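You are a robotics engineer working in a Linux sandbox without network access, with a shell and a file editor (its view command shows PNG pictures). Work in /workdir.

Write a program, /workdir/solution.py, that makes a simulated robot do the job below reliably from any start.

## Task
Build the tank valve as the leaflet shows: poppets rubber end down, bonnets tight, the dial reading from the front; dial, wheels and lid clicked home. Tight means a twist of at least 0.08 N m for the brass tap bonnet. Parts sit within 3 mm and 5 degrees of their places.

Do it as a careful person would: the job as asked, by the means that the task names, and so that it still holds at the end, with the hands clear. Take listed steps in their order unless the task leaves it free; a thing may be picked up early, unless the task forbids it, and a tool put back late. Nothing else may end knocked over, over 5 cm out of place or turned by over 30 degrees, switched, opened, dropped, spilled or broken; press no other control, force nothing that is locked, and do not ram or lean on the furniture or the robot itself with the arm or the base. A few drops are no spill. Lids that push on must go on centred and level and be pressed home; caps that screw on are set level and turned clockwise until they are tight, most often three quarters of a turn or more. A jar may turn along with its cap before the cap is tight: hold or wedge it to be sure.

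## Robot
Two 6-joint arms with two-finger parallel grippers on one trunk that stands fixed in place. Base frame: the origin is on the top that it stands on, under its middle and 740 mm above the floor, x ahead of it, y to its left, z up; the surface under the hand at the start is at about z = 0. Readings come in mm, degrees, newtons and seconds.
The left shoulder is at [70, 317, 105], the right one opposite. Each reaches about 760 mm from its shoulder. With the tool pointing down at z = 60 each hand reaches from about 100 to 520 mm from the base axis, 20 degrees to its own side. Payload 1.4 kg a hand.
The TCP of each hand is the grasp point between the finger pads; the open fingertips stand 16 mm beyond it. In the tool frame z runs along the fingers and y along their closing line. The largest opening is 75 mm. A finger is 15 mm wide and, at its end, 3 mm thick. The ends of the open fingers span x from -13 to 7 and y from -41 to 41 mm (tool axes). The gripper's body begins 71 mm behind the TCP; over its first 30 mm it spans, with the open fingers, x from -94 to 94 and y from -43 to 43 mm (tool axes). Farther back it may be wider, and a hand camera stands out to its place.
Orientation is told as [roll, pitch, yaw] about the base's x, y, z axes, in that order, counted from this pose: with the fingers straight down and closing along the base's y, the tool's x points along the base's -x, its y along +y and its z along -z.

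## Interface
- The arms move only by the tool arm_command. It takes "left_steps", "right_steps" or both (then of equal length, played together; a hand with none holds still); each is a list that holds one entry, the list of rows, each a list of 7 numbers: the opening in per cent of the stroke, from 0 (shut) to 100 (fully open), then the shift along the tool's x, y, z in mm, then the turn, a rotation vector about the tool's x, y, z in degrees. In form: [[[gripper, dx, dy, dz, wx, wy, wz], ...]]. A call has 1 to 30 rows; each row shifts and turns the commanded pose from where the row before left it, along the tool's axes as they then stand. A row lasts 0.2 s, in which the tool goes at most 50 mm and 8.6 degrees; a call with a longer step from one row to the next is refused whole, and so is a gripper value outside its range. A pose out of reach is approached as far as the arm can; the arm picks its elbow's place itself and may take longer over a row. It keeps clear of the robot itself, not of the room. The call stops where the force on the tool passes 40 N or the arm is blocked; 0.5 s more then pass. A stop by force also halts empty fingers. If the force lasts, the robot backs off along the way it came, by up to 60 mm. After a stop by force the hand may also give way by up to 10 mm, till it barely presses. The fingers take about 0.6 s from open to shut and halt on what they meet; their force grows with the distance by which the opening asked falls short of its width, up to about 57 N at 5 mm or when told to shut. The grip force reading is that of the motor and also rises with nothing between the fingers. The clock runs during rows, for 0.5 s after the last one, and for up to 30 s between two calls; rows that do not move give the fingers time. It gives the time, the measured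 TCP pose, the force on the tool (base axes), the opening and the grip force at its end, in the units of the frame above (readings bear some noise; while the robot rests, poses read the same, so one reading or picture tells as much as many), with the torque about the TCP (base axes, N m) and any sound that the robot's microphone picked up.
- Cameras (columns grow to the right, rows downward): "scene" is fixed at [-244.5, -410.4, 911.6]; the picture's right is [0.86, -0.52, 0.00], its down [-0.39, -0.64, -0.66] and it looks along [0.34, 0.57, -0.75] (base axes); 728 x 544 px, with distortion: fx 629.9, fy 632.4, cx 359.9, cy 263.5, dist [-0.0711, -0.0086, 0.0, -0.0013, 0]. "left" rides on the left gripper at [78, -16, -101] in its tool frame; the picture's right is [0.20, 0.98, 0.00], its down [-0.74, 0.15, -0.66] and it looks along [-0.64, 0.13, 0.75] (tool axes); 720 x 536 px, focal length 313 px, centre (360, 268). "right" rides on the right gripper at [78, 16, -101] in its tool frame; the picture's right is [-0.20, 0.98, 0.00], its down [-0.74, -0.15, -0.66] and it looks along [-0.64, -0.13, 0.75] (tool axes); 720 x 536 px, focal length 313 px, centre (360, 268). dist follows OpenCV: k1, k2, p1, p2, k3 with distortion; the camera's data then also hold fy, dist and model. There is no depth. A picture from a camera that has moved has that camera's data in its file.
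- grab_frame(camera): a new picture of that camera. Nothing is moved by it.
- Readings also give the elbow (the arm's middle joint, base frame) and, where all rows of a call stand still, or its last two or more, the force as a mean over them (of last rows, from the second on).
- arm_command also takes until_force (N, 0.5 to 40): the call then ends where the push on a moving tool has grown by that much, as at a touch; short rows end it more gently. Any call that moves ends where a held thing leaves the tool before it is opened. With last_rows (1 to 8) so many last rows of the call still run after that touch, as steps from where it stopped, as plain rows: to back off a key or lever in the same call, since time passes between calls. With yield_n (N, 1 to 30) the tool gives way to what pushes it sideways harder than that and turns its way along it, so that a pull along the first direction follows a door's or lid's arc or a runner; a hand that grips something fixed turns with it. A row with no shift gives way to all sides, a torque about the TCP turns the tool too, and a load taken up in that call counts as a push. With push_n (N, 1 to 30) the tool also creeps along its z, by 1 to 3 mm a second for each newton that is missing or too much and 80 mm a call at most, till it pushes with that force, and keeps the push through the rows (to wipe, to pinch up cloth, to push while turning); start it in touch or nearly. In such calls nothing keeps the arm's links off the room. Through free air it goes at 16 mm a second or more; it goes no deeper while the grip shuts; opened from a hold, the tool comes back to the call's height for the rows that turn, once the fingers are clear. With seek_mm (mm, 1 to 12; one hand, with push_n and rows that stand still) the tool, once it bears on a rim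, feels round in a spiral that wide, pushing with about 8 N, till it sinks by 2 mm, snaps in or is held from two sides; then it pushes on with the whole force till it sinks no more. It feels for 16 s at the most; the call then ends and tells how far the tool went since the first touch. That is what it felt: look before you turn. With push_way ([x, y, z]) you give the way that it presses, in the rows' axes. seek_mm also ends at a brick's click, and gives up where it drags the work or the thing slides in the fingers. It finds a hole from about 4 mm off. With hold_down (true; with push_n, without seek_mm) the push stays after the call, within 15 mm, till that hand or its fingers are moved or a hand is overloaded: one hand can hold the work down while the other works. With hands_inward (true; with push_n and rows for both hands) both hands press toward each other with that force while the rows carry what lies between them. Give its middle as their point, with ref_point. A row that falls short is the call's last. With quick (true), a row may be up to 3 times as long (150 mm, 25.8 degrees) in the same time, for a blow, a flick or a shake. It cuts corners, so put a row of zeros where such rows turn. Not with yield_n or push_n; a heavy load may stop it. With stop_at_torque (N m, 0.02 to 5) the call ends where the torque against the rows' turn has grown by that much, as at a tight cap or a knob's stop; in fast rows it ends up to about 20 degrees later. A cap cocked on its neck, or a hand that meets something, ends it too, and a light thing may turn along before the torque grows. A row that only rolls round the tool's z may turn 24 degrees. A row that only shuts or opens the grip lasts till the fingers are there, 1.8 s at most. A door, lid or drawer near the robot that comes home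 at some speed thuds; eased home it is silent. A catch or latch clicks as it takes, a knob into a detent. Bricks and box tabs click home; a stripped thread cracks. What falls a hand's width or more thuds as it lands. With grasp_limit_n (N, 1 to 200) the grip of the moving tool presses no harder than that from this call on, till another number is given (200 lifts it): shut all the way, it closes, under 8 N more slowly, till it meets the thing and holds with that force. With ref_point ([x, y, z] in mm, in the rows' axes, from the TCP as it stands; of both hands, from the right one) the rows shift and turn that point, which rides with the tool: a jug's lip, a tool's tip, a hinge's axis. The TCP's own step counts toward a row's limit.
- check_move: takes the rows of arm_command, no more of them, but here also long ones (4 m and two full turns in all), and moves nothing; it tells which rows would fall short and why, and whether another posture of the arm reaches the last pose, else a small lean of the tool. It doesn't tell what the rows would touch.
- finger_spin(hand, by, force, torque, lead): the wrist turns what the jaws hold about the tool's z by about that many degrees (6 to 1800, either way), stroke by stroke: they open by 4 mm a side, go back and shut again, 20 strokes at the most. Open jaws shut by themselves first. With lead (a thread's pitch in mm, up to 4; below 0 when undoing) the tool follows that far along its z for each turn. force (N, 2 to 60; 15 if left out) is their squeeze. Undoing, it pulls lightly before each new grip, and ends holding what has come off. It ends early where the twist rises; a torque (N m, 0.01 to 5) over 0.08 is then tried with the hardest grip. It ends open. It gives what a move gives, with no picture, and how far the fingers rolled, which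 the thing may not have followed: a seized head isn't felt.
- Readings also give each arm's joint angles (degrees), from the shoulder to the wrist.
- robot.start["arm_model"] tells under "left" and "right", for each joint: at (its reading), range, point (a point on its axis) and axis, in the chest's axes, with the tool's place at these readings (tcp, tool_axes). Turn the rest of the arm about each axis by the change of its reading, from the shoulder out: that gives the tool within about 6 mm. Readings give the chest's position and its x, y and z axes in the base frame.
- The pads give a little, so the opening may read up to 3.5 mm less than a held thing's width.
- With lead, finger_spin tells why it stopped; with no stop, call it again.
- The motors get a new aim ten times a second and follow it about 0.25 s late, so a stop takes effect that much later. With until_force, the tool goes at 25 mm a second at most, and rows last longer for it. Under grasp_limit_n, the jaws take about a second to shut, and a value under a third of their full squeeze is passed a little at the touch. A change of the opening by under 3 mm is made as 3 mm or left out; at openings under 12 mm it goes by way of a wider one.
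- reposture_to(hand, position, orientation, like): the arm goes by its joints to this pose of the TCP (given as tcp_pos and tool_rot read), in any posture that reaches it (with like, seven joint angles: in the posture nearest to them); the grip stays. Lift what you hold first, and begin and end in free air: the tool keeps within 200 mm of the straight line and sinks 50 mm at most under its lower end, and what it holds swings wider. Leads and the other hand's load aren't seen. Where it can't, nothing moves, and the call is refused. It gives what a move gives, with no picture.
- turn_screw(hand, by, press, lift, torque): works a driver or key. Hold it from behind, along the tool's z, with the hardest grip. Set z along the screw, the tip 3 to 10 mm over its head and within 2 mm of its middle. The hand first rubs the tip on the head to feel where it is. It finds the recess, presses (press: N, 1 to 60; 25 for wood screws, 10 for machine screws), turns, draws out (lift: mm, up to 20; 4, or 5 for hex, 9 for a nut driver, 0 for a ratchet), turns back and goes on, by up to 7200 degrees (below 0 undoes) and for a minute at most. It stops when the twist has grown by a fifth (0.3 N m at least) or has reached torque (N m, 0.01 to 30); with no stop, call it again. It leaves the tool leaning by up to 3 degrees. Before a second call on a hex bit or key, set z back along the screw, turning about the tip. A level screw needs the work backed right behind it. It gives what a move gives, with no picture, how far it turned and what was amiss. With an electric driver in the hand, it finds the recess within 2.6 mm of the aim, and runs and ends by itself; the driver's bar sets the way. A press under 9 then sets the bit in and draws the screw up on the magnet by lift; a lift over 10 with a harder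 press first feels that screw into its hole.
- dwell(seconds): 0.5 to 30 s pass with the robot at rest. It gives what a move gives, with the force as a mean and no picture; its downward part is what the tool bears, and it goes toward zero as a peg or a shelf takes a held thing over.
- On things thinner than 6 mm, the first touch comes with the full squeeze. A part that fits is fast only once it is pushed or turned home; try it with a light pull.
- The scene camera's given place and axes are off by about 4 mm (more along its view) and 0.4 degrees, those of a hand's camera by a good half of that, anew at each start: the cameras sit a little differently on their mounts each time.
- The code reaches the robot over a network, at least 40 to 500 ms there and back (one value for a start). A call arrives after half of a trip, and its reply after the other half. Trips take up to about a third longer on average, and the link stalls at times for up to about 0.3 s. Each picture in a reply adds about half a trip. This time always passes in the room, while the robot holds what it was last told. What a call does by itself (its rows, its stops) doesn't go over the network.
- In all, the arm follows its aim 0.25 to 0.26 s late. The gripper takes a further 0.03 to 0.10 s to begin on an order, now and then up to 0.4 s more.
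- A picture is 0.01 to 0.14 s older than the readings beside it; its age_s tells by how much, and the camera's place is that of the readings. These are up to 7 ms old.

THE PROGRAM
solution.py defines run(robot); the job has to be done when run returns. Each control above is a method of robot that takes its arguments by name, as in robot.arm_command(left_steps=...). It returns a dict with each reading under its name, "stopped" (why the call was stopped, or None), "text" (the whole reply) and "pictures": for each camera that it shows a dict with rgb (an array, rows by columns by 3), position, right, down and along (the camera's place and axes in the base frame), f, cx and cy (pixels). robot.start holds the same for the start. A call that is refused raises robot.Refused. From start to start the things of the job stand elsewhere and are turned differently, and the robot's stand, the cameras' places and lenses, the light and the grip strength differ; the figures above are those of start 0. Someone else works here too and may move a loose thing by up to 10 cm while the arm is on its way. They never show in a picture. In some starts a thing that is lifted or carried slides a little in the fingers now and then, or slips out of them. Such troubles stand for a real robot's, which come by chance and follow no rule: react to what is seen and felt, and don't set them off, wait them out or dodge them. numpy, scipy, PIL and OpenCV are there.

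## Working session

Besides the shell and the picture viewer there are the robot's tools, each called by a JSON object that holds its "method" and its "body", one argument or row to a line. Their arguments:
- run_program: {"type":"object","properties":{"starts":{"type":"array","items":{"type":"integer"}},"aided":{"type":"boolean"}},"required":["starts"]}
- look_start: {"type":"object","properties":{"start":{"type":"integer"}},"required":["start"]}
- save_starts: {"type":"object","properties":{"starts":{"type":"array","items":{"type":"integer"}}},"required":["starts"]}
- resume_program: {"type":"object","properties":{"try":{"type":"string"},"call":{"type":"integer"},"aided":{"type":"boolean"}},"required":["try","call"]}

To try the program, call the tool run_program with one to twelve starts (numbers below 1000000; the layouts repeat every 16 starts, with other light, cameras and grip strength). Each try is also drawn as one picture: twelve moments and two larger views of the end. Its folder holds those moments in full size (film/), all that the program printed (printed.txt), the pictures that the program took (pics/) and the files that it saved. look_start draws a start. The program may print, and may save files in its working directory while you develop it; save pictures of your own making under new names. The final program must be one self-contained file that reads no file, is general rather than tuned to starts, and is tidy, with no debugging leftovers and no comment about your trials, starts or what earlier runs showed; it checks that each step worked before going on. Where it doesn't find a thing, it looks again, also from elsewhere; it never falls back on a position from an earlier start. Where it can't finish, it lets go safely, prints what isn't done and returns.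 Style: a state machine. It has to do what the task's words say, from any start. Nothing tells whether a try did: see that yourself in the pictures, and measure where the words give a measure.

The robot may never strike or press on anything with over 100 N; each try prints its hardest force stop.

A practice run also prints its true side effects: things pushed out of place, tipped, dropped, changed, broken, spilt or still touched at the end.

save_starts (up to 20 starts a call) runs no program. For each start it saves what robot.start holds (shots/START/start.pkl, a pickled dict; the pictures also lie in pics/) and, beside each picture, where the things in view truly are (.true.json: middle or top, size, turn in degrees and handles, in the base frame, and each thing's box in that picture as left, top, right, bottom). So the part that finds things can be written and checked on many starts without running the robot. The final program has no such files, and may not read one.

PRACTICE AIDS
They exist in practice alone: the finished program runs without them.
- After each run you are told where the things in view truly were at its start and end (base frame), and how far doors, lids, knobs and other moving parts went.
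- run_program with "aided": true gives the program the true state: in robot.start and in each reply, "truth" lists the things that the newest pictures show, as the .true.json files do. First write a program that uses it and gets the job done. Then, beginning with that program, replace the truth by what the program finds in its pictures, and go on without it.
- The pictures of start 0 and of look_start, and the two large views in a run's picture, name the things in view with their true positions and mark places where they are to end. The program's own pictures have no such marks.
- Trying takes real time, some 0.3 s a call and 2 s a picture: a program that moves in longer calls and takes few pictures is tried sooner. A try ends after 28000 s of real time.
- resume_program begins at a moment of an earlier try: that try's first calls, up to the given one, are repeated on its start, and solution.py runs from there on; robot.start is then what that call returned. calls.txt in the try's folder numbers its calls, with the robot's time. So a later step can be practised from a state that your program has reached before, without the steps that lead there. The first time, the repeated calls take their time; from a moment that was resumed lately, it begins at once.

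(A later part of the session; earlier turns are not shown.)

```bash
cd /workdir && cat src/h_spot.py src/i_plan.py src/j_search.py
```

```text
# --------------------------------------------------------------------------------------
# Telling loose things by their paint and their outline.
# --------------------------------------------------------------------------------------

# The least and the most of three tones: brightness, red over green, and green over blue,
# as logarithms, and less those of the bench.
PAINTS = {
    "bench": ((-0.35, -0.04, -0.05), (0.25, 0.06, 0.08)),
    "black": ((-9, -0.08, -0.1), (-0.35, 0.08, 0.08)),
    "white": ((0.3, -0.15, -0.1), (9, 0.12, 0.15)),
    "steel": ((-9, -0.05, -0.05), (9, 0.09, 0.11)),
    "mirror": ((-9, -0.05, -0.05), (9, 0.3, 0.4)),
    "brown": ((-9, 0.15, 0.12), (0.2, 0.32, 0.33)),
    "brass": ((-9, 0.11, 0.28), (9, 0.35, 0.8)),
    "gleam": ((-0.3, -0.05, 0.16), (9, 0.35, 0.8)),
    "yellow": ((-9, 0.12, 0.8), (9, 0.42, 9)),
    "red": ((-9, 0.55, -0.1), (9, 9, 0.3)),
    "green": ((-9, -9, 0), (9, -0.3, 0.6))}
COARSEST = 2.1                          # mm a pixel; beyond this a picture tells nothing
SURE, LIKELY, GONE = 0.52, 0.38, 0.27   # scores: a thing is there; worth a closer look; not there
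MOST_DOUBT = 4.5
CELL = 4
CELLS = np.stack(np.meshgrid(np.arange(-20, 880, CELL), np.arange(-900, 901, CELL), [15.0]), -1)[:, :, 0]


def painted(tones, paint):
    """How well tones agree with a paint, from 0 to 1."""
    low, high = np.array(PAINTS[paint], np.float32)
    share = np.clip(1 - (np.maximum(low - tones, tones - high) / (0.25, 0.08, 0.14)).max(axis=-1), 0, 1)
    return share * np.clip(np.abs(tones[..., 0]) / 0.2, 0, 1) if paint == "steel" else share


def doubt_from(eye, points):
    """How far off the place of a thing on the bench may be when it is seen from the eye."""
    return np.sum((points - eye) ** 2, axis=-1) / np.maximum(eye[2] - points[..., 2], 20) / 200


class Spotter:
    def __init__(self, bench, eyes):
        self.bench, self.eyes = bench, eyes
        self.upset = {BONNET}       # kinds that are looked for in every way that they can lie

    def rests(self, kind):
        return kind.rests if kind in self.upset else kind.rests[:1]

    def open_sight(self, view, points):
        """Which points are near enough, and are hidden by no known thing."""
        to_camera = inverse(view.camera)
        view.screens = [(thing.kind.shape, to_camera @ thing.pose, 3.0) for thing in self.bench.things]
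        local = carry(to_camera, points)
        shown = self.bench.within(points) & (np.linalg.norm(local, axis=-1) < COARSEST * view.focal[0])
        shown[shown] = view.shows(local[shown])
        return shown

    def tones(self, view):
        if view.tones is None:
            red, green, blue = np.moveaxis(np.log(view.image + 10), 2, 0)
            tones, size = np.dstack([(red + green + blue) / 3, red - green, green - blue]), red.shape[::-1]
            pixels = np.stack(np.meshgrid(np.arange(4, size[0], 8), np.arange(4, size[1], 8)), axis=-1)
            coarse = cv2.resize(tones, pixels.shape[1::-1], interpolation=cv2.INTER_AREA)
            bare = self.open_sight(view, view.on_level(pixels, 0).reshape(coarse.shape))
            usual = np.array([4.7, 0.02, 0.07])
            bare &= np.abs(coarse - usual)[..., 1:].max(axis=2) < 0.13
            if bare.sum() > 50:
                usual = np.median(coarse[bare], axis=0)
            levels = (np.where(bare, coarse[..., 0], usual[0]) * 45).astype(np.uint8)
            tones[..., 0] -= cv2.resize(cv2.GaussianBlur(cv2.medianBlur(levels, 21) / 45, (0, 0), 2), size)
            tones[..., 1:] -= usual[1:]
            view.tones = tones
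        return view.tones

    def patches(self, view, kind, shown):
        """Spots over those cells that the picture shows, where it has a blot of a kind's paint."""
        points = CELLS * (1, 1, 0.65 * kind.shape.size[2] / CELLS[0, 0, 2])
        shares = np.zeros(shown.shape, np.float32)
        shares[shown] = painted(view.sample(view.project(points), self.tones(view))[shown], kind.paint)
        radius = (19 if kind is LID else min(kind.shape.size[:2]) / 2) / CELL
        blots = np.subtract(*(cv2.GaussianBlur(shares, (0, 0), spread * radius + 0.5) for spread in (0.6, 2.0)))
        return [points[spot] for spot in peaks(blots, 3, round(2.5 * radius) + 3) if blots[spot] > 0.12]

    def likeness(self, thing, view):
        """How much of a thing is in sight, and how well the picture has its paints and bare bench round it."""
        shape, placed = thing.kind.shape, inverse(view.camera) @ thing.pose
        tones, eye = self.tones(view), inverse(placed)[:3, 3]
        if carry(placed, shape.corners)[:, 2].min() < 20:
            return 0.0, 0.0
        self.eyes.screen(view, thing)
        corners = view.pixels(carry(placed, shape.middle + (shape.corners - shape.middle) * 1.5))
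        pixels = np.stack(np.meshgrid(*np.linspace(corners.min(0), corners.max(0), 50).T), -1).reshape(-1, 2)
        behind = eye + unit(view.rays(pixels)) @ thing.pose[:3, :3] * (norm(eye - shape.middle) + shape.radius)
        solids = [solid for solid in shape.solids if solid.paint != "clear"]
        shares = np.array([solid.crossing(behind, eye, 0.0) for solid in solids])
        paints = np.array([solid.paint or thing.kind.paint for solid in solids])[shares.argmax(axis=0)]
        shares = shares.max(axis=0)
        shown = view.shows(carry(placed, behind + (eye - behind) * shares[:, None]))
        inside, around = shown & (shares > 0), shown & shape.hides(behind, eye, 6.0) & ~shape.hides(behind, eye, 2.0)
        if not inside.any():
            return 0.0, 0.0
        tones = view.sample(pixels[None], tones)[0]
        groups = [painted(tones[inside & (paints == paint)], paint) for paint in sorted(set(paints[inside]))]
        within = math.exp(np.average([math.log(0.03 + 0.97 * group.mean()) for group in groups],
                                     weights=[math.sqrt(len(group)) for group in groups]))
        bare = (painted(tones[around], "bench").sum() + 4) / (around.sum() + 5)
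        return inside.sum() / np.sum(shares > 0), math.sqrt(within * bare)

    def score(self, thing, view, fit):
        in_sight, likeness = self.likeness(thing, view)
        return fit.quality * likeness * min(1, in_sight / 0.5) * fit.points / (fit.points + 10)

    def identify(self, kind, view, spot, rests, reach):
        """The score and the pose of the thing of a kind near a spot that suits the picture best.

        The first of the rests is the likeliest one.
        """
        eye, best = view.camera[:3, 3], (0.0, None)
        shifts = level_shifts(reach, max(2 * norm(spot - eye) / view.focal[0], reach / 16))
        for rank, rest in enumerate(rests):
            odds = 0.93 if rank else 1.0
            middle = carry(rest, kind.shape.middle)
            place = eye + (spot - eye) * (middle[2] - eye[2]) / (spot[2] - eye[2])
            period = kind.period if abs(rest[2, 2]) > 0.99 else 360
            turns = np.arange(0, period, min(15, 400 / kind.shape.radius, period / 4)) if period else [0]
            poses = [flat(*place, yaw) @ pose(-middle) @ rest for yaw in turns]
            self.eyes.screen(view, Thing(kind, poses[0]))
            for promise, start in search_shape(view, kind.shape, poses, shifts, keep=3):
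                if (promise + 0.25) * odds > max(best[0], 0.55):
                    fit = self.eyes.fit_resting(Thing(kind, start), [view], start)
                    score = odds * self.score(Thing(kind, fit.pose), view, fit)
                    best = max(best, (score, fit.pose), key=lambda each: each[0])
        return best

    def candidates(self, view, kind, shown):
        """Scores and poses of things of a kind that the picture may show."""
        for block in self.bench.find(BLOCK) if kind is POPPET else ():
            for x in POPPET_HOLES:
                rest = pose(UP * POPPET_HOLE_FLOOR)
                yield self.identify(kind, view, carry(block.pose @ flat(x, 0) @ rest, kind.shape.middle), [rest], 5)
        for spot in self.patches(view, kind, shown):
            yield self.identify(kind, view, spot, self.rests(kind), 10 + 0.45 * kind.shape.radius)

    def discover(self, view):
        """Add the missing things that the picture shows well. Returns those that it only hints at."""
        leads, shown = [], self.open_sight(view, CELLS)
        for kind in self.bench.missing():
            for score, seen in sorted(self.candidates(view, kind, shown), key=lambda each: -each[0]):
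                if score < LIKELY:
                    break
                thing = Thing(kind, at_rest(kind, seen))
                thing.doubt = doubt_from(view.camera[:3, 3], thing.middle)
                if self.bench.gaps(np.r_[thing.middle, 0][None]) < 1:
                    continue
                if score > SURE and thing.doubt < MOST_DOUBT and kind in self.bench.missing():
                    self.bench.things.append(thing)
                    self.bench.ground.append(thing.pose[:2, 3])
                    shown = self.open_sight(view, CELLS)
                else:
                    leads.append((score, thing))
        return leads

    def confirm(self, thing, view):
        """Look for a thing round where it was last seen. Take its pose, or strike it off if it is gone."""
        self.bench.things.remove(thing)
        kind, floor = thing.kind, carry(thing.pose, thing.kind.shape.corners)[:, 2].min()
        rests = [raised(rest, floor * (floor > 5)) for rest in self.rests(kind)]
        score, seen = self.identify(kind, view, thing.middle, rests, 8 + 3 * thing.doubt + 0.3 * kind.shape.radius)
        fit = self.eyes.fit_resting(thing, [view], thing.pose)
        if self.score(Thing(kind, fit.pose), view, fit) > max(score - 0.02, GONE):
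            seen = fit.pose
        elif score < GONE:
            return False
        thing.pose, thing.doubt = nearest_turn(kind, seen, thing.pose), doubt_from(view.camera[:3, 3], thing.middle)
        self.bench.things.append(thing)
        return True

    def review(self, view, skip=None):
        """Bring up to date the loose things that the picture shows well. Returns those that are gone."""
        gone = []
        for thing in [thing for thing in self.bench.things if not thing.seated and thing is not skip]:
            doubt = doubt_from(view.camera[:3, 3], thing.middle)
            in_sight, likeness = self.likeness(thing, view) if doubt < 3 else (0, 0)
            if in_sight > 0.85 and (doubt < 0.6 * thing.doubt or likeness < 0.5):
                if self.confirm(thing, view):
                    thing.pose = at_rest(thing.kind, thing.pose)
                else:
                    gone.append(thing)
        return gone
# --------------------------------------------------------------------------------------
# Choosing the arm and the grip for a part, and a stop on the bench where one grip won't do.
# --------------------------------------------------------------------------------------

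LIFT = 45.0         # a part is taken from this far above, and lifted as far
PLAY = 22.0         # by so much the fingers stand wider than a part before they take it
LET_GO = 9.0        # and by so much when they let go of it
STOP_COST = 15.0


@dataclass
class Move:
    arm: Arm
    thing: Thing
    grip: Grip
    goal: np.ndarray    # the thing's pose when it is let go
    final: bool         # whether that is its place on the valve
    cost: float


def upright_enough(tools):
    return (tools[:, 2, 2] < -0.4) & (np.abs(tools[:, 2, 1]) < 0.2)


def squeeze_cost(gaps):
    return np.where(gaps > 0.8, 12 / np.maximum(gaps, 0.8) ** 1.5, np.inf)


def strain(arm, tools, lift):
    """The cost of holding the tool at each pose and lifting it from there; inf if out of reach."""
    costs = np.full(len(tools), np.inf)
    sound = np.flatnonzero(upright_enough(tools))
    if len(sound):
        sight = -tools[sound, 2, :3] @ unit((-78, 0, 125))
        costs[sound] = 40 * np.maximum(0.65 - sight, 0) ** 2
        for height in (0, lift):
            joints = arm.joints_for(raised(tools[sound], height))
            room = np.minimum(joint_room(joints), np.nan_to_num(joints[:, 2]) - 18)
            costs[sound] += np.where(room > 3, (np.maximum(14 - room, 0) / 9) ** 2, np.inf)
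    return costs


class Planner:
    def __init__(self, bench):
        self.bench = bench
        self.failed = []    # moves that came to nothing

    def access(self, arm, tools, widths, lift, skip=()):
        """Like strain, but also weighing the room that the hand has there."""
        costs = strain(arm, tools, lift)
        for width in np.unique(widths):
            chosen = np.flatnonzero(np.isfinite(costs) & (widths == width))
            if not len(chosen):
                continue
            _, first, same = np.unique(tools[chosen].round(2).reshape(-1, 16) + 0.0, axis=0,
                                       return_index=True, return_inverse=True)
            gaps = np.full(len(first), FAR)
            for height in (0, 0.3 * lift, lift):
                clear = np.flatnonzero(gaps > 0)
                if len(clear):
                    joints = arm.joints_for(raised(tools[chosen[first[clear]]], height))
                    room = self.bench.room(arm, joints, width, skip, alone=True)
                    gaps[clear] = np.minimum(gaps[clear], np.minimum(*room))
            costs[chosen] += squeeze_cost(gaps[same.ravel()])
        return costs

    def picks(self, arm, thing, grips, lift=LIFT):
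        tools = thing.pose @ np.array([grip.tool for grip in grips])
        widths = np.minimum([grip.width + PLAY for grip in grips], STROKE)
        failed = [move.grip for move in self.failed if move.arm is arm]
        return self.access(arm, tools, widths, lift) + [grip.cost + 4 * failed.count(grip) for grip in grips]

    def places(self, arm, thing, grips, goals, lift):
        """The costs of letting go, by goal and grip."""
        tools = goals[:, None] @ np.array([grip.tool for grip in grips])
        widths = np.tile([grip.width + LET_GO for grip in grips], len(goals))
        return self.access(arm, tools.reshape(-1, 4, 4), widths, lift, [thing]).reshape(len(goals), -1)

    def move_to(self, thing, goals, lift, final, arms=None):
        """The best move of a thing to one of the goals, if there is any."""
        moves = []
        for arm in arms or self.bench.arms:
            picks = self.picks(arm, thing, thing.kind.grips)
            grips = [grip for grip, cost in zip(thing.kind.grips, picks) if cost < np.inf]
            if grips:
                costs = self.places(arm, thing, grips, goals, lift) + picks[np.isfinite(picks)]
                goal, grip = np.unravel_index(costs.argmin(), costs.shape)
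                moves.append(Move(arm, thing, grips[grip], goals[goal], final, costs.min()))
        return min((move for move in moves if move.cost < np.inf), key=lambda move: move.cost, default=None)

    def stops(self, thing, rests):
        """Poses in which a thing could be put down, and the rest that each of them has."""
        found = [(flat(*spot, 0, yaw) @ rest, index) for spot in self.bench.free_spots(thing)
                 for index, rest in enumerate(rests) for yaw in range(0, 360, 30)]
        return np.array([stop for stop, _ in found]).reshape(-1, 4, 4), np.array([index for _, index in found], int)

    def stopover(self, thing, goals, lift):
        """The best move to a free spot on the bench from which the thing gets to a goal, in some more moves."""
        kind, arms = thing.kind, self.bench.arms
        rests = kind.rests[:1] if thing.pose[2, 2] > 0.9 else kind.rests
        stops, ways = self.stops(thing, rests)
        if not len(stops):
            return None
        own, extra = np.array([grip.tool for grip in kind.grips]), np.array([grip.cost for grip in kind.grips])
        balls = gripper_balls(1, 30)
        holds = np.full((len(arms), len(stops), len(own)), np.inf)      # costs by arm, stop and grip
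        for index, rest in enumerate(rests):
            placed = place_balls(rest @ own, balls)
            low = squeeze_cost((placed[..., 2] - placed[..., 3]).min(axis=1))
            usable = np.flatnonzero(np.isfinite(low) & upright_enough(rest @ own))
            tools = (stops[ways == index, None] @ own[usable]).reshape(-1, 4, 4)
            for costs, arm in zip(holds, arms):
                costs[np.ix_(ways == index, usable)] = low[usable] + strain(arm, tools, LIFT).reshape(np.sum(ways == index), -1)
        onward = np.array([self.places(arm, thing, kind.grips, goals, lift).min(axis=0) for arm in arms])
        for _ in range(3):
            values = STOP_COST + (holds + (onward + extra)[:, None]).min(axis=(0, 2))
            onward = np.minimum(onward, (holds + values[:, None]).min(axis=1))
        picks = np.array([self.picks(arm, thing, kind.grips) for arm in arms])
        totals = (holds + picks[:, None]).min(axis=(0, 2)) + values
        for index in np.argsort(totals)[:min(25, np.isfinite(totals).sum())]:
            move = self.move_to(thing, stops[index:index + 1], LIFT, False)
            if move:
                move.cost += values[index]
                return move
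        return None

    def put_down(self, arm):
        """The best move that frees a hand of what it holds."""
        load = arm.load
        stops, ways = self.stops(load.thing, load.thing.kind.rests)
        if len(stops):
            costs = self.places(arm, load.thing, [load.grip], stops, LIFT)[:, 0] + STOP_COST * (ways > 0)
            if costs.min() < np.inf:
                return Move(arm, load.thing, load.grip, stops[costs.argmin()], False, costs.min())
        return None

    def plan(self, step, things):
        """The best next move for a step, with one of the things that would do for it."""
        goals = np.array([step.seat(self.bench.base(step).pose, step.release, yaw) for yaw in step.yaws])
        lift = step.clear - step.release
        moves = list(filter(None, (self.move_to(thing, goals, lift, True) for thing in things)))
        if not moves or min(move.cost for move in moves) > 40:
            moves += filter(None, (self.stopover(thing, goals, lift) for thing in things))
        return min(moves, key=lambda move: move.cost, default=None)

# --------------------------------------------------------------------------------------
# Where to look next for things that are missing.
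# --------------------------------------------------------------------------------------

class Search:
    """The hope that a missing thing is at each of some places: cells of the bench, and leads."""

    def __init__(self, bench, centre, spreads):
        """spreads: pairs of a distance from the centre and the hope for a cell within it."""
        self.bench = bench
        cells = CELLS[::6, ::6].reshape(-1, 3)
        reach = np.min([np.linalg.norm(cells - foot(arm.side)[:3, 3], axis=1) for arm in bench.arms], axis=0)
        self.places = cells[(reach < 780) & bench.within(cells)]
        away = np.linalg.norm(self.places[:, :2] - centre[:2], axis=1)
        self.hope = sum(share / (1 + (away / radius) ** 8) for radius, share in spreads)
        self.kinds = [None] * len(self.places)

    def chances(self, camera):
        """How likely a hand's camera at a pose is to show well enough what is at each place."""
        local = carry(inverse(camera), self.places)
        x, y = (local[:, :2] / np.maximum(local[:, 2:], 1)).T
        open_sight = (np.abs(x) < 1.05) & (-0.78 < y) & (y < 0.5) & ((y < -0.2) | (np.abs(x) > 0.45 + 0.6 * y))
        limit = np.where(np.equal(self.kinds, None), 8.0, MOST_DOUBT)
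        return open_sight * np.clip(2 - 2 * doubt_from(camera[:3, 3], self.places) / limit, 0, 1)

    def looked(self, view, leads):
        if view.joints is not None:
            shown = view.shows(carry(inverse(view.camera), self.places))
            self.hope *= 1 - self.chances(view.camera) * np.where(shown, 0.85, 0.4)
        for score, thing in leads:
            hope = 700 * (score - LIKELY) + 10
            near = np.flatnonzero(np.linalg.norm(self.places - thing.middle, axis=1) < 35)
            if not any(self.kinds[index] is thing.kind for index in near):
                self.places, self.hope = np.vstack([self.places, thing.middle]), np.r_[self.hope, hope]
                self.kinds.append(thing.kind)

    def next_look(self):
        """The arm and the joint angles that promise the most for the way."""
        missing = [None] + self.bench.missing()
        taken = self.bench.gaps(np.c_[self.places, np.zeros(len(self.places))][:, None]) < 3
        hope = self.hope * [kind in missing for kind in self.kinds] * ~taken + 1e-12
        options = []
        for index in self.bench.dice.choice(len(hope), 8, p=hope ** 1.5 / np.sum(hope ** 1.5)):
            for arm in self.bench.arms:
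                rows = self.bench.vantages(arm, self.places[index], (200, 400), 400, alone=True)[:25]
                for joints, tool in zip(rows, arm.frames(rows)[-1] if len(rows) else ()):
                    gain = hope @ self.chances(tool @ arm.mount)
                    options.append((gain / (400 + route_length(arm.joints, [joints])), arm, joints))
        if not options:
            raise Setback("no arm can look where things may be")
        return max(options, key=lambda option: option[0])[1:]
```

```bash
cd /workdir && cat src/k_job.py
```

```text
# --------------------------------------------------------------------------------------
# The job, as a state machine. Each state is a method that returns the next state.
# --------------------------------------------------------------------------------------

State = enum.Enum("State", "FIND_VALVE CALIBRATE SURVEY PLAN APPROACH GRASP CARRY SET_DOWN INSERT "
                           "SCREW CHECK RECOVER FINISH END")

TIGHT, PITCH = 0.2, 1.25    # N m that a bonnet is turned to, and mm that it sinks in a turn
HOVER = 3.0                 # a part is lined up this far over what it goes into
MOST_SETBACKS, MOST_MOVES, MOST_LOOKS = 12, 16, 30      # for one step


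class Job:
    def __init__(self, robot):
        self.robot = robot
        self.arms = [Arm(robot, "left"), Arm(robot, "right")]
        self.bench = Bench(self.arms)
        self.eyes, self.planner = Eyes(self.bench), Planner(self.bench)
        self.spotter = Spotter(self.bench, self.eyes)
        self.calibration = self.search = self.move = None
        self.first_views = []               # those of the valve that the arms were calibrated by
        self.steps = list(LEAFLET_STEPS)    # those that are still to be done
        self.fast = False                   # whether the part at hand has clicked, or is tight
        self.setbacks = self.moves = self.looks = 0

    def run(self):
        state = State.FIND_VALVE
        while state is not State.END:
            try:
                state = getattr(self, state.name.lower())()
            except (Setback, self.robot.Refused) as trouble:
                print("Setback:", trouble)
                self.setbacks += 1
                state = State.RECOVER if self.setbacks <= MOST_SETBACKS + 3 else State.END
        print("Not done: " + ", ".join(step.title for step in self.steps) if self.steps else "The valve is built.")

    def park(self, arm):
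        if np.abs(arm.joints - PARKED).max() > 8:
            self.bench.travel(arm, PARKED)

    def go(self, arm, joints):
        """Move an arm, with the other one out of the way."""
        for other in self.arms:
            if other is not arm:
                self.park(other)
        self.bench.travel(arm, np.ravel(joints))

    def overview(self):
        return View(self.robot.grab_frame(camera="scene")["pictures"]["scene"])

    # Getting to know the bench --------------------------------------------------------

    def find_valve(self):
        views = [View(self.robot.start["pictures"]["scene"])]
        for arm in self.arms:
            if arm.opening == STROKE:
                arm.find_fingers()
            arm.opening = 15
            self.bench.travel(arm, PARKED + (35 * (self.setbacks % 3), 0, 0, 0, 0, 0))
        views.append(self.overview())
        fit = max(map(find_valve, views), key=lambda fit: fit.quality)
        if fit.quality < 0.5:
            fit = max((find_valve(arm.look(), (20, 20, 20, 5, 5, 8)) for arm in self.arms), key=lambda fit: fit.quality)
        if fit.quality < 0.5:
            raise Setback("the valve is not to be seen")
        valve = self.bench.valve = Thing(VALVE, flat(*fit.pose[:2, 3], 0, yaw_of(fit.pose)), True)
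        fit = max((find_leaflet(view, valve.pose) for view in views), key=lambda fit: fit.quality)
        self.bench.things += [valve, Thing(LEAFLET, flat(*fit.pose[:2, 3], 0, yaw_of(fit.pose)), True)]
        self.calibration = Calibration(self.arms, valve)
        return State.CALIBRATE

    def calibrate(self):
        valve = self.bench.valve
        for arm in self.arms:
            tried = [joints for joints, *_ in arm.sightings]
            while len(arm.sightings) < 7:
                if len(tried) > len(arm.sightings) + 4:
                    raise Setback(f"the {arm.name} hand's camera does not see the valve")
                options = np.zeros((0, 6))
                for distances in ((180, 290), (290, 400), (400, 560)):
                    if len(options) < 25:
                        options = np.vstack([options, self.bench.vantages(
                            arm, carry(valve.pose, (0, 0, 55)), distances, room=45 if len(arm.sightings) < 3 else 20,
                            alone=True)])
                if not len(options):
                    raise Setback(f"the {arm.name} hand cannot look at the valve")
                merit = [min([route_length(option, [old]) for old in tried], default=0)
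                         - 0.25 * route_length(arm.joints, [option]) for option in options]
                tried.append(options[np.argmax(merit)])
                self.go(arm, tried[-1])
                view = arm.look()
                fit = see_valve(view, VALVE.shape, valve.pose, search=True)
                if fit.quality > 0.58:
                    self.calibration.add(arm, view, fit)
                    self.first_views.append((arm, view))
        self.search = Search(self.bench, valve.middle, [(480, 1.0)])
        for arm, view in self.first_views:
            view.camera = arm.frames(view.joints)[-1][0] @ arm.mount
        for _, view in sorted(self.first_views, key=lambda each: -each[1].camera[2, 3]):
            self.take_in(view)
        self.take_in(self.overview())
        return State.SURVEY

    def take_in(self, view):
        """Learn what a picture tells of the loose things."""
        for thing in self.spotter.review(view):
            self.miss(thing)
        self.search.looked(view, self.spotter.discover(view))

    def miss(self, thing):
        """Begin a search for a thing that is not where it was."""
        if thing in self.bench.things:
            self.bench.things.remove(thing)
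        self.search = Search(self.bench, thing.middle, [(130, 1.0), (260, 0.2), (600, 0.04)])
        self.looks = 0

    def survey(self):
        missing = set(self.bench.missing()) - {BLOCK}
        if not missing or self.looks >= MOST_LOOKS / 2 and self.bench.find(self.steps[0].kind):
            return State.PLAN
        if self.looks >= MOST_LOOKS:
            print(f"The {self.steps[0].title} is nowhere to be seen.")
            return State.FINISH
        self.looks += 1
        arm, joints = self.search.next_look()
        arm.opening = 15
        self.go(arm, joints)
        if self.looks % 4 == 0:
            self.take_in(self.overview())
        if self.looks == 8:
            self.spotter.upset |= missing
        self.take_in(arm.look())
        return State.SURVEY

    # Fetching a part ------------------------------------------------------------------

    def plan(self):
        self.moves += 1
        if not self.steps or self.moves > MOST_MOVES:
            return State.FINISH
        step, self.fast = self.steps[0], False
        self.move = self.planner.plan(step, self.bench.find(step.kind))
        if self.move is None:
            for thing in self.bench.find(step.kind):
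                self.miss(thing)
            raise Setback(f"no arm can bring the {step.title} to its place")
        return State.APPROACH

    def approach(self):
        arm, thing, grip = self.move.arm, self.move.thing, self.move.grip
        arm.opening = min(grip.width + PLAY, STROKE)
        self.go(arm, arm.joints_for(raised(thing.pose @ grip.tool, LIFT)))
        expected, view = thing.pose, arm.look()
        if not self.spotter.confirm(thing, view):
            self.miss(thing)
            self.take_in(view)
            return State.SURVEY
        for other in self.spotter.review(view, skip=thing):
            self.miss(other)
            return State.SURVEY
        change = to_step(inverse(expected) @ thing.pose)
        if norm(thing.middle - carry(expected, thing.kind.shape.middle)) > 8 or norm(change[3:]) > 6:
            thing.pose = at_rest(thing.kind, thing.pose)
            return State.PLAN
        return State.GRASP

    def grasp(self):
        arm, thing, grip = self.move.arm, self.move.thing, self.move.grip
        tool = thing.pose @ grip.tool
        arm.glide(raised(tool, 25))
        if arm.glide(tool, 5, until_force=12):
            raise Setback(f"the fingers met something beside the {thing.kind.name}")
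        arm.settle(tool, (0, 0, FINGERTIP), 1.2, 3)
        held = inverse(arm.tool) @ thing.pose
        arm.set_fingers(0, grasp_limit_n=thing.kind.squeeze)
        if not grip.width - 4.5 < arm.width < grip.width + 3.5 or arm.width < 0.7:
            raise Setback(f"the fingers did not close on the {thing.kind.name}")
        arm.load = Load(thing, grip, shifted(held, (0, -(held @ grip.spot)[1, 3], 0)), arm.width)
        arm.rise(LIFT, 10)
        self.eyes.check_load(arm, arm.look())
        return State.CARRY

    def carry(self):
        arm, step = self.move.arm, self.steps[0]
        lift = step.clear - step.release if self.move.final else LIFT
        self.go(arm, arm.joints_for(raised(self.move.goal, lift) @ inverse(arm.load.pose)))
        return State.INSERT if self.move.final else State.SET_DOWN

    def let_go(self, arm, lift):
        arm.relax()
        load, arm.load = arm.load, None
        load.thing.pose = arm.tool @ load.pose
        arm.set_fingers(load.grip.width + LET_GO)
        arm.rise(lift)

    def set_down(self):
        arm, thing = self.move.arm, self.move.thing
        self.eyes.check_load(arm, arm.look())
        tool = self.move.goal @ inverse(arm.load.pose)
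        arm.glide(raised(tool, 8), 10)
        arm.glide(raised(tool, -4), 2, until_force=5)
        self.let_go(arm, LIFT)
        thing.pose = at_rest(thing.kind, thing.pose)
        self.spotter.upset.add(thing.kind)
        return State.RECOVER

    # Putting it in --------------------------------------------------------------------

    def see_base(self, view):
        base = self.bench.base(self.steps[0])
        return self.eyes.fit(base, [view], base.pose, slack_about(pose((0, 0, 70)), (2, 2, 2, 0.4, 0.4, 0.6)))

    def yaw_on_base(self, placed):
        return yaw_of(inverse(self.bench.base(self.steps[0]).pose) @ placed)

    def sight_seat(self, arm):
        """Look at the held part and at its base. Returns the part's pose at height zero over its place."""
        view = arm.look()
        self.eyes.check_load(arm, view)
        return self.steps[0].seat(self.see_base(view).pose, 0, self.yaw_on_base(self.move.goal))

    def insert(self):
        arm, thing, step = self.move.arm, self.move.thing, self.steps[0]
        tool_at = lambda height: seat @ pose(UP * height) @ inverse(arm.load.pose)
        depth = lambda: (inverse(seat) @ arm.tool @ arm.load.pose)[2, 3]
        seat, arm.clicked = self.sight_seat(arm), False
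        for height in np.arange(step.clear, step.mouth + HOVER + 10, -25):
            arm.settle(tool_at(height), arm.load.pose[:3, 3], 2.5, 1)
        arm.glide(tool_at(step.mouth + HOVER), 5, until_force=10)
        for attempt in range(7):
            seat = self.sight_seat(arm)
            if attempt > 1:
                seat = seat @ pose(0.4 * attempt * ring(0.6, 0, corners=3, phase=40 * attempt)[attempt % 3])
            arm.settle(tool_at(step.mouth + HOVER - 1), arm.load.pose[:3, 3], 0.5)
            for height in (step.mouth - 3, step.release - 3):
                if arm.glide(tool_at(height), 2, until_force=7):
                    break
            if depth() < step.release + 2:
                break
            seat = self.sight_seat(arm)
            if depth() < step.mouth - 3:
                break
            arm.glide(raised(arm.tool, step.mouth + HOVER - depth()), 3)
        else:
            raise Setback(f"the {step.title} does not go in")
        if step.press:
            arm.press(step.press)
        self.fast = arm.clicked
        self.let_go(arm, step.clear - step.release)
        height = step.release if step.kind is BONNET else step.home
        thing.pose, thing.seated = step.seat(self.bench.base(step).pose, height, self.yaw_on_base(thing.pose)), True
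        return State.CHECK

    def screw(self):
        thing, step = self.move.thing, self.steps[0]
        midway = step.seat(self.bench.valve.pose, (step.release + step.home) / 2, self.yaw_on_base(thing.pose))
        grips = [grip for grip in BONNET.grips if grip.spot[2, 2] < -0.999 and grip.width < 23]
        options = [(cost + 0.02 * abs(arm.joints_for(midway @ grip.tool)[0, 5]), arm, grip)
                   for arm in self.arms for cost, grip in zip(self.planner.picks(arm, thing, grips, 25), grips)
                   if cost < np.inf]
        if not options:
            raise Setback("no hand gets straight over the bonnet")
        _, arm, grip = min(options, key=lambda option: option[0])
        self.move.arm, arm.opening = arm, grip.width + 12
        self.go(arm, arm.joints_for(raised(midway @ grip.tool, 25)))
        tool = self.see_base(arm.look()).pose @ inverse(self.bench.valve.pose) @ midway @ grip.tool
        stalls = 0
        for _ in range(9):
            tool = tool @ flat(0, 0, 0, yaw_of(inverse(tool) @ arm.tool))
            if arm.glide(tool, 5, until_force=12):
                raise Setback("the fingers met something beside the bonnet")
            arm.settle(tool, (0, 0, FINGERTIP), 1.0, 3)
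            stalls = stalls + 1 if arm.spin(290, TIGHT, PITCH) else 0
            if stalls == 2:
                break
        self.fast = stalls == 2
        arm.rise(25)
        return State.CHECK

    def check(self):
        arm, thing, step = self.move.arm, self.move.thing, self.steps[0]
        view = arm.look()
        base = self.bench.base(step).pose @ inverse(self.see_base(view).pose)
        view.camera = base @ view.camera
        fit = self.eyes.fit_seated(thing, view)
        thing.pose = fit.pose
        if fit.quality < POOR_FIT:
            self.spotter.upset.add(thing.kind)
            self.miss(thing)
            raise Setback(f"the {step.title} has not stayed in its place")
        turned = self.yaw_on_base(fit.pose if len(step.yaws) > 4 else self.move.goal)
        off = to_step(inverse(step.seat(self.bench.base(step).pose, step.home, turned)) @ fit.pose)
        straight = norm(off[:2]) < 2.5 and norm(off[3:]) < 4.5
        if straight and step.kind is BONNET and off[2] < 8 and (off[2] > 2 or not self.fast):
            self.moves += 4
            return State.SCREW if self.moves <= MOST_MOVES else State.FINISH
        if not straight or off[2] > 2.5 or step.press and not self.fast and off[2] > 1:
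            thing.seated = False
            raise Setback(f"the {step.title} does not sit right")
        self.steps.pop(0)
        self.setbacks = self.moves = 0
        self.planner.failed.clear()
        return State.SURVEY if self.steps else State.FINISH

    # Getting out of trouble -----------------------------------------------------------

    def recover(self):
        for arm in self.arms:
            if arm.load and arm.slipped:
                load, arm.load = arm.load, None
                load.thing.pose = arm.tool @ load.pose
                self.spotter.upset.add(load.thing.kind)
                self.miss(load.thing)
            if arm.load:
                self.planner.failed.append(self.move)
                arm.rise(max(0.0, 150 - arm.tool[2, 3]) / 2)
                self.move = self.planner.put_down(arm)
                if self.move is None:
                    raise Setback(f"there is no place to put the {arm.load.thing.kind.name} down")
                return State.CARRY
            if self.move and arm is self.move.arm and self.bench.room(arm, arm.joints, arm.width)[0][0] < 10:
                self.planner.failed.append(self.move)
                arm.set_fingers(max(arm.opening, arm.width + LET_GO))
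                arm.rise(30)
        if self.setbacks >= MOST_SETBACKS or not self.steps:
            return State.FINISH
        return State.SURVEY if self.search else State.CALIBRATE if self.calibration else State.FIND_VALVE

    def finish(self):
        for arm in sorted(self.arms, key=lambda arm: arm.tool[2, 3]):
            self.park(arm)
        return State.END


def run(robot):
    Job(robot).run()
```

```bash
cd /workdir && cat dev/trace.py dev/g1.py dev/brief.sh dev/show.py
```

```text
# ---- dev only: tracing ----
import pickle,time,traceback
np.set_printoptions(precision=1, suppress=True, linewidth=250)
LOGF=open('log.txt','w'); T0=time.time(); CALL=[0]; FITS=[]; TRUTH={}; LAST_TRUTH=[]
_print=print
def log(*a): _print('%4.0f c%-3d'%(time.time()-T0,CALL[0]),*a,file=LOGF,flush=True)
KINDS={'tap poppet':POPPET,'brass tap bonnet':BONNET,'gauge magnet rotor':ROTOR,'level dial':DIAL,'red hand wheel':RED_WHEEL,'green hand wheel':GREEN_WHEEL,'yellow valve housing':HOUSING,'vent hose stub':STUB,'clear housing lid':LID,'small drilled block':BLOCK,'tank valve leaflet':LEAFLET}
def thing_of(t):
    k=KINDS[t['name']]; base=flat(*t['centre'][:2],t['foot_top_z'][0],t['yaw']+{DIAL:90,RED_WHEEL:15,GREEN_WHEEL:15,HOUSING:90,LEAFLET:90}.get(k,0))
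    if t['tilt']>45: base=base@k.tumbles[0]
    return Thing(k,base,k is LEAFLET)
def take_truth(r):
    if r.get('truth') is not None:
        LAST_TRUTH[:]=r['truth']
        for t in r['truth']:
            same=[k for k in TRUTH if k[0]==t['name']]
            near=[k for k in same if norm(np.array(k[1])-t['centre'])<15]
            if not near and len(same)>=(2 if KINDS.get(t['name']) in(POPPET,BONNET,STUB) else 1): near=[min(same,key=lambda k:norm(np.array(k[1])-t['centre']))]
            for k in near: del TRUTH[k]
            TRUTH[t['name'],tuple(t['centre'])]=t
def spy(robot):
    take_truth(robot.start)
    for name in ('arm_command','grab_frame','finger_spin','dwell'):
        def wrapped(f=getattr(robot,name),name=name,**kw):
            CALL[0]+=1
            try: r=f(**kw)
            except Exception as e: log('   REFUSED',name,e); raise
            take_truth(r)
            extra=[l for l in r.get('text','').split('\n') if not l.startswith(('left_','right_','clock','chest','left joints','right joints'))]
            if name!='grab_frame':
                h='left' if 'left_steps' in kw or kw.get('hand')=='left' else 'right'
                o={k:v for k,v in kw.items() if 'steps' not in k and k!='push_way'}
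                log('     ',name[:3],h[0],len(kw.get(h+'_steps',[[]])[0]),o or '','t%.0f'%r['clock'],'tcp',r[h+'_tcp_pos'],'F',r[h+'_contact_force'],'w',r[h+'_grip_width'],*[e[:330].replace('; the commanded pose now lies on the row\'s line, as far along as the tool got','') for e in extra])
            return r
        setattr(robot,name,wrapped)
def wrap_method(cls,name,after):
    f=getattr(cls,name)
    def g(self,*a,**k):
        r=f(self,*a,**k); after(self,r,*a,**k); return r
    setattr(cls,name,g)
LAGS=[]
_send=Arm.send
def send(self,readings,**o):
    r=_send(self,readings,**o)
    if not r: log('           lag mm',(self.reading-readings[-1])[:3,3])
    return r
Arm.send=send
def _look(self,v): v.call=CALL[0]; v.h=self.name; v.width=self.width; v.mount=self.mount; v.truth=list(LAST_TRUTH)
wrap_method(Arm,'look',_look)
def report(tag,thing,view,fit,start=None):
    c=carry(fit.pose,thing.kind.shape.middle)
    T=[t for t in view.truth if KINDS.get(t['name']) is thing.kind]; t=min(T,key=lambda t:norm(c-t['centre']),default=None)
    log('  ',tag,thing.kind.name,'q%.2f'%fit.quality,fit.points,'at',c,'tilt %.1f yaw %.1f'%(angle_between(fit.pose[:3,2],UP),yaw_of(fit.pose)),*(['TRUE',t['centre'],t['tilt'],t['yaw']] if t else []))
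    FITS.append(dict(call=view.call,h=view.h,tag=tag,kind=thing.kind.name,pose=fit.pose,camera=view.camera,q=fit.quality,width=view.width,mount=view.mount,screens=None))
def _conf(s,r,thing,view):
    log('   confirm',thing.kind.name,r,'at',thing.middle,'tilt %.0f yaw %.0f'%(angle_between(thing.pose[:3,2],UP),yaw_of(thing.pose)),'doubt %.1f'%thing.doubt,'scores',np.array(sorted(SC)[::-1][:4]).round(2).tolist()); SC.clear()
    FITS.append(dict(call=view.call,h=view.h,tag='confirm' if r else 'GONE',kind=thing.kind.name,pose=thing.pose,camera=view.camera,q=0,width=view.width,mount=view.mount))
SC=[]
wrap_method(Spotter,'score',lambda s,r,*a: SC.append(r))
_cf=Spotter.confirm
Spotter.confirm=lambda s,t,v:(SC.clear(),_cf(s,t,v))[1]
wrap_method(Spotter,'confirm',_conf)
_disc=Spotter.discover
def disc(s,view):
    old=list(s.bench.things); known=[(t.kind.name,t.pose) for t in old]; L=_disc(s,view)
    FITS.append(dict(call=view.call,h=view.h,tag='survey',kind=None,pose=None,camera=view.camera,q=0,width=view.width,mount=view.mount,truth=view.truth,things=known))
    for t in s.bench.things:
        if t not in old:
            log('   FOUND in',view.call,t.kind.name,t.middle,'tilt %.0f yaw %.0f'%(angle_between(t.pose[:3,2],UP),yaw_of(t.pose)),'doubt %.1f'%t.doubt)
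            FITS.append(dict(call=view.call,h=view.h,tag='found',kind=t.kind.name,pose=t.pose,camera=view.camera,q=0,width=view.width,mount=view.mount))
    log('   view',view.call,'leads',[(t.kind.name,round(sc,2),t.middle[:2].round().tolist()) for sc,t in L],'missing',[k.name for k in s.bench.missing()])
    return L
Spotter.discover=disc
def _ov(s,v): v.call=CALL[0]; v.h='scene'; v.width=0; v.mount=np.eye(4); v.truth=[]
wrap_method(Job,'overview',_ov)
def _seat(s,r,thing,view): report('check',thing,view,r); log('      off',to_step(inverse(thing.pose)@r.pose))
wrap_method(Eyes,'fit_seated',_seat)
_fv=find_valve
def find_valve(*a):
    f=_fv(*a); log('   valve q %.2f'%f.quality,to_step(f.pose)); return f
def _load(s,r,arm,view): report('load',arm.load.thing,view,r); log('      in hand',to_step(arm.load.pose@arm.load.grip.tool))
wrap_method(Eyes,'check_load',_load)
def _base(s,r,view): b=s.bench.base(s.steps[0]); report('base',b,view,r); log('      base off',to_step(flat(0,0,-75)@inverse(b.pose)@r.pose@flat(0,0,75)))
wrap_method(Job,'see_base',_base)
def _fr(s,r,thing,views,*a):
    if len(views)>1: report('two',thing,views[-1],r)
wrap_method(Eyes,'fit_resting',_fr)
def _plan(s,m,step,things):
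    if m: log('MOVE',step.title,m.arm.name,'cost %.1f'%m.cost,'from',m.thing.middle,'tilt %.0f/%.0f'%tuple(angle_between((p@m.grip.tool)[:3,2],-UP) for p in(m.thing.pose,m.goal)),'w',m.grip.width,'bite',m.grip.bite,'final' if m.final else 'RELAY %s'%m.goal[:3,3])
wrap_method(Planner,'plan',_plan)
def _ss(s,seat,arm): log('      over seat',to_step(inverse(seat)@arm.tool@arm.load.pose))
wrap_method(Job,'sight_seat',_ss)
for _n in State.__members__:
    if hasattr(Job,_n.lower()):
        def _w(self,*a,f=getattr(Job,_n.lower()),n=_n):
            log(n); return f(self,*a)
        setattr(Job,_n.lower(),_w)
def print(*a,**k):
    _print(*a,**k)
    if 'file' not in k: log('PRINT',*a)
def run(robot):
    spy(robot); job=Job(robot)
    try: job.run()
    except Exception: log(traceback.format_exc()); print('CRASH',traceback.format_exc()[-600:])
    finally: pickle.dump(dict(fits=FITS,lags=LAGS,things=[(t.kind.name,t.pose,t.seated) for t in job.bench.things]),open('fits.pkl','wb'))
from lib import *
from multiprocessing import Pool
def setup(st):
    r=FakeRobot(st); arms=[Arm(r,'left'),Arm(r,'right')]; b=Bench(arms)
    for a in arms: a.joints=PARKED.copy(); a.sightings=[0]*7
    K={k.name:k for k in list(KINDS.values())+[VALVE]}
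    b.things+=[Thing(K[n],p,K[n] in (VALVE,LEAFLET)) for n,p in pickle.load(open('/workdir/dev/layouts.pkl','rb'))[st]]; b.valve=b.things[1]
    b.ground=[t.pose[:2,3] for t in b.things[2:] if t.kind is not LEAFLET]
    return b
def go(st):
    b=setup(st); P=Planner(b); out=[f'== {st} valve {to_step(b.valve.pose)}']
    for step in LEAFLET_STEPS:
        for k in range(3):
            th=b.find(step.kind)
            if not th: out.append(f'  {step.title}: none'); break
            t=time.time(); m=P.plan(step,th)
            if m is None:
                out.append(f'  {step.title}: NO PLAN {[to_step(x.pose) for x in th]}'); th[0].pose=step.seat(b.base(step).pose,step.home,step.yaws[0]); th[0].seated=True; break
            tp=m.thing.pose@m.grip.tool; tq=m.goal@m.grip.tool
            out.append(f'  {step.title:16s} {m.arm.name:5s} cost {m.cost:5.1f} from {m.thing.pose[:2,3].round()} tilt {angle_between(tp[:3,2],-UP):.0f}/{angle_between(tq[:3,2],-UP):.0f} bite {m.grip.bite} {"" if m.final else "RELAY "+str(m.goal[:3,3].round())} {time.time()-t:.1f}s')
            m.thing.pose=m.goal
            if m.final: m.thing.seated=True; m.thing.pose=step.seat(b.base(step).pose,step.home,step.yaws[0]); break
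    return '\n'.join(out)
if __name__=='__main__':
    with Pool(2) as p:
        for o in p.imap(go,[int(a) for a in sys.argv[1:]] or range(16)): print(o)
#!/bin/bash
# brief.sh run_dir [from_call] [to_call]
awk -v a=${2:-0} -v b=${3:-9999} '{c=substr($2,2)+0; if (c>=a && c<=b) print}' $1/log.txt | grep -v "lag mm\|base off\|in hand\|FOUND\| base valve\| base housing" | sed 's/stopped in row \([0-9]*\) ([a-z]* hand): the force on the tool changed by as much as was asked/STOP\1/; s/{.until_force.: \([0-9.]*\)}/u\1/; s/  */ /g' | cut -c1-${W:-170}
"""show.py run_dir [calls or a-b ...] : overlay the logged fits on the pictures"""
from lib import *
d=sys.argv[1]; F=pickle.load(open(d+'/fits.pkl','rb'))['fits']
want=set(); size=int(os.environ.get('SZ',370)); R=os.environ.get('R')
for a in sys.argv[2:]:
    a=a.split('-'); want|=set(range(int(a[0]),int(a[-1])+1))
K={k.name:k for k in list(KINDS.values())+[VALVE]}; ims=[];labs=[]
for c,f in picfiles(d).items():
    if c not in want: continue
    v=View(loadpic(f)); fs=[x for x in F if x["call"]==c and x["kind"]]
    if fs: v.hand=[(gripper_shape(round(fs[0]['width'])),inverse(fs[0]['mount']),1.5)]
    items=[(K[x['kind']].shape,inverse(x['camera'])@x['pose'],(0,255,255) if x['tag']=='base' else (255,255,0)) for x in fs if not(os.environ.get('NOBASE') and x['tag']=='base')]
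    main=[x for x in fs if x['tag']!='base']
    if main:
        p=carry(inverse(main[0]['camera'])@main[0]['pose'],K[main[0]['kind']].shape.middle); u=v.pixels(p); r=(float(R) if R else K[main[0]['kind']].shape.radius*1.1+22)*313/norm(p)
    else: u=np.array([360,200.]); r=float(R)*2 if R else 130
    crop=np.r_[np.clip(u-r,0,(700,516)),np.clip(u+r,20,(720,536))].astype(int)
    if os.environ.get('RAW'): items=[]
    ims.append(overlay(v,items,crop,size=size,gamma=.7)[::-1,::-1]); labs.append(f'{c} '+' '.join(f"{x['tag']} {x['q']:.2f}" for x in fs))
montage(ims,min(len(ims),1500//size),'v/a.png',labs)
```

```bash
cd /workdir && time OMP_NUM_THREADS=1 python3 dev/g1.py 2>&1 | grep -E "==|RELAY|NO PLAN|none|cost +(2[0-9]|[3-9][0-9])" | cut -c1-150
```

```text
== 0 valve [315.52 250.52   0.     0.     0.     0.15]
  left bonnet      left  cost  22.7 from [228. 584.] tilt 30/60 bite 4  0.1s
  right bonnet     left  cost  58.0 from [255. 500.] tilt 0/0 bite 4 RELAY [106. 518.  11.] 0.6s
  right bonnet     left  cost  22.6 from [106. 518.] tilt 30/60 bite 4  0.1s
== 1 valve [ 315.61 -299.29    0.      0.      0.     -0.12]
  right bonnet     right cost  22.8 from [202.  26.] tilt 30/60 bite 4  0.1s
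== 2 valve [315.8  -98.87   0.     0.     0.     0.01]
  right hose stub  right cost  19.6 from [ 236. -237.] tilt 0/0 bite 4.0 RELAY [ 300. -450.    0.] 0.3s
== 3 valve [315.5  -98.95   0.     0.     0.    -0.06]
  right bonnet     left  cost  32.6 from [157. 269.] tilt 38/52 bite 4  0.1s
== 4 valve [314.88 -99.95   0.     0.     0.     0.02]
  right bonnet     left  cost  23.7 from [327. 212.] tilt 38/52 bite 4  0.1s
== 5 valve [ 315.93 -301.22    0.      0.      0.      0.12]
  right bonnet     right cost  59.2 from [182.  26.] tilt 23/23 bite 4 RELAY [ 158. -196.   11.] 0.7s
  right bonnet     left  cost  59.0 from [ 158. -196.] tilt 23/23 bite 4 RELAY [ 158. -196.   11.] 0.6s
  right bonnet     left  cost  59.0 from [ 158. -196.] tilt 23/23 bite 4 RELAY [ 158. -196.   11.] 0.6s
== 6 valve [ 314.81 -199.31    0.      0.      0.     -0.06]
  right bonnet     left  cost  47.6 from [280. 169.] tilt 52/38 bite 4 RELAY [120. 120.   0.] 0.6s
== 7 valve [315.49 -99.42   0.     0.     0.    -0.09]
  right bonnet     left  cost  23.6 from [233. 238.] tilt 37/52 bite 4  0.1s
== 8 valve [315.47  -0.49   0.     0.     0.     0.05]
  right bonnet     left  cost  32.2 from [157. 410.] tilt 38/52 bite 4  0.1s
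== 9 valve [314.97  -0.69   0.     0.     0.    -0.04]
  right bonnet     left  cost  22.9 from [244. 238.] tilt 38/52 bite 4  0.1s
== 10 valve [500.69 -84.69   0.     0.     0.    90.04]
  right bonnet     left  cost  58.7 from [ 122. -154.] tilt 15/15 bite 4 RELAY [194. -22.  11.] 0.3s
  right bonnet     right cost  22.9 from [194. -22.] tilt 37/52 bite 4  0.1s
  housing: NO PLAN [array([753.,  14.,   0.,   0.,   0., -81.])]
  left hose stub: NO PLAN [array([ 615., -125.,    0.,   -0.,   -0., -141.]), array([ 750., -116.,    0.,   -0.,   -0., -120.])]
  right hose stub: NO PLAN [array([ 750., -116.,    0.,   -0.,   -0., -120.])]
== 11 valve [315.43   0.21   0.     0.     0.     0.02]
  right bonnet     left  cost  58.4 from [235. 298.] tilt 8/8 bite 4 RELAY [136. -30.  11.] 0.6s
  right bonnet     left  cost  58.2 from [136. -30.] tilt 0/0 bite 4 RELAY [164.  38.  11.] 0.7s
  right bonnet     left  cost  58.1 from [164.  38.] tilt 0/0 bite 4 RELAY [164.  38.  11.] 0.7s
== 12 valve [ 316.32 -100.4     0.      0.      0.     -0.21]
  left bonnet      right cost  22.7 from [162.  97.] tilt 30/60 bite 4  0.1s
  right bonnet     left  cost  58.5 from [358. 174.] tilt 0/0 bite 4 RELAY [120. 106.  11.] 0.6s
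  right bonnet     right cost  23.2 from [120. 106.] tilt 38/52 bite 4  0.1s
  right hose stub  right cost  23.5 from [ 148. -333.] tilt 15/15 bite 5 RELAY [ 270. -420.    0.] 0.2s
== 13 valve [314.61   0.36   0.     0.     0.    -0.05]
  right bonnet     left  cost  40.5 from [145. 350.] tilt 30/60 bite 4  0.6s
  left hose stub   right cost  20.7 from [ 414. -225.] tilt 0/0 bite 4.0 RELAY [ 210. -210.    0.] 0.5s
== 14 valve [ 315.51 -200.65    0.      0.      0.      0.06]
  right bonnet     left  cost  31.9 from [379. 228.] tilt 37/52 bite 4  0.1s
  right hose stub  right cost  19.6 from [ 267. -313.] tilt 0/0 bite 4.0 RELAY [ 270. -510.    0.] 0.2s
== 15 valve [315.7  -98.77   0.     0.     0.    -0.02]
  left bonnet      left  cost  22.9 from [273. 176.] tilt 38/52 bite 4  0.1s
  right bonnet     left  cost  23.6 from [295.  64.] tilt 37/52 bite 4  0.0s
real	0m46.171s
user	1m24.145s
sys	0m2.717s
```

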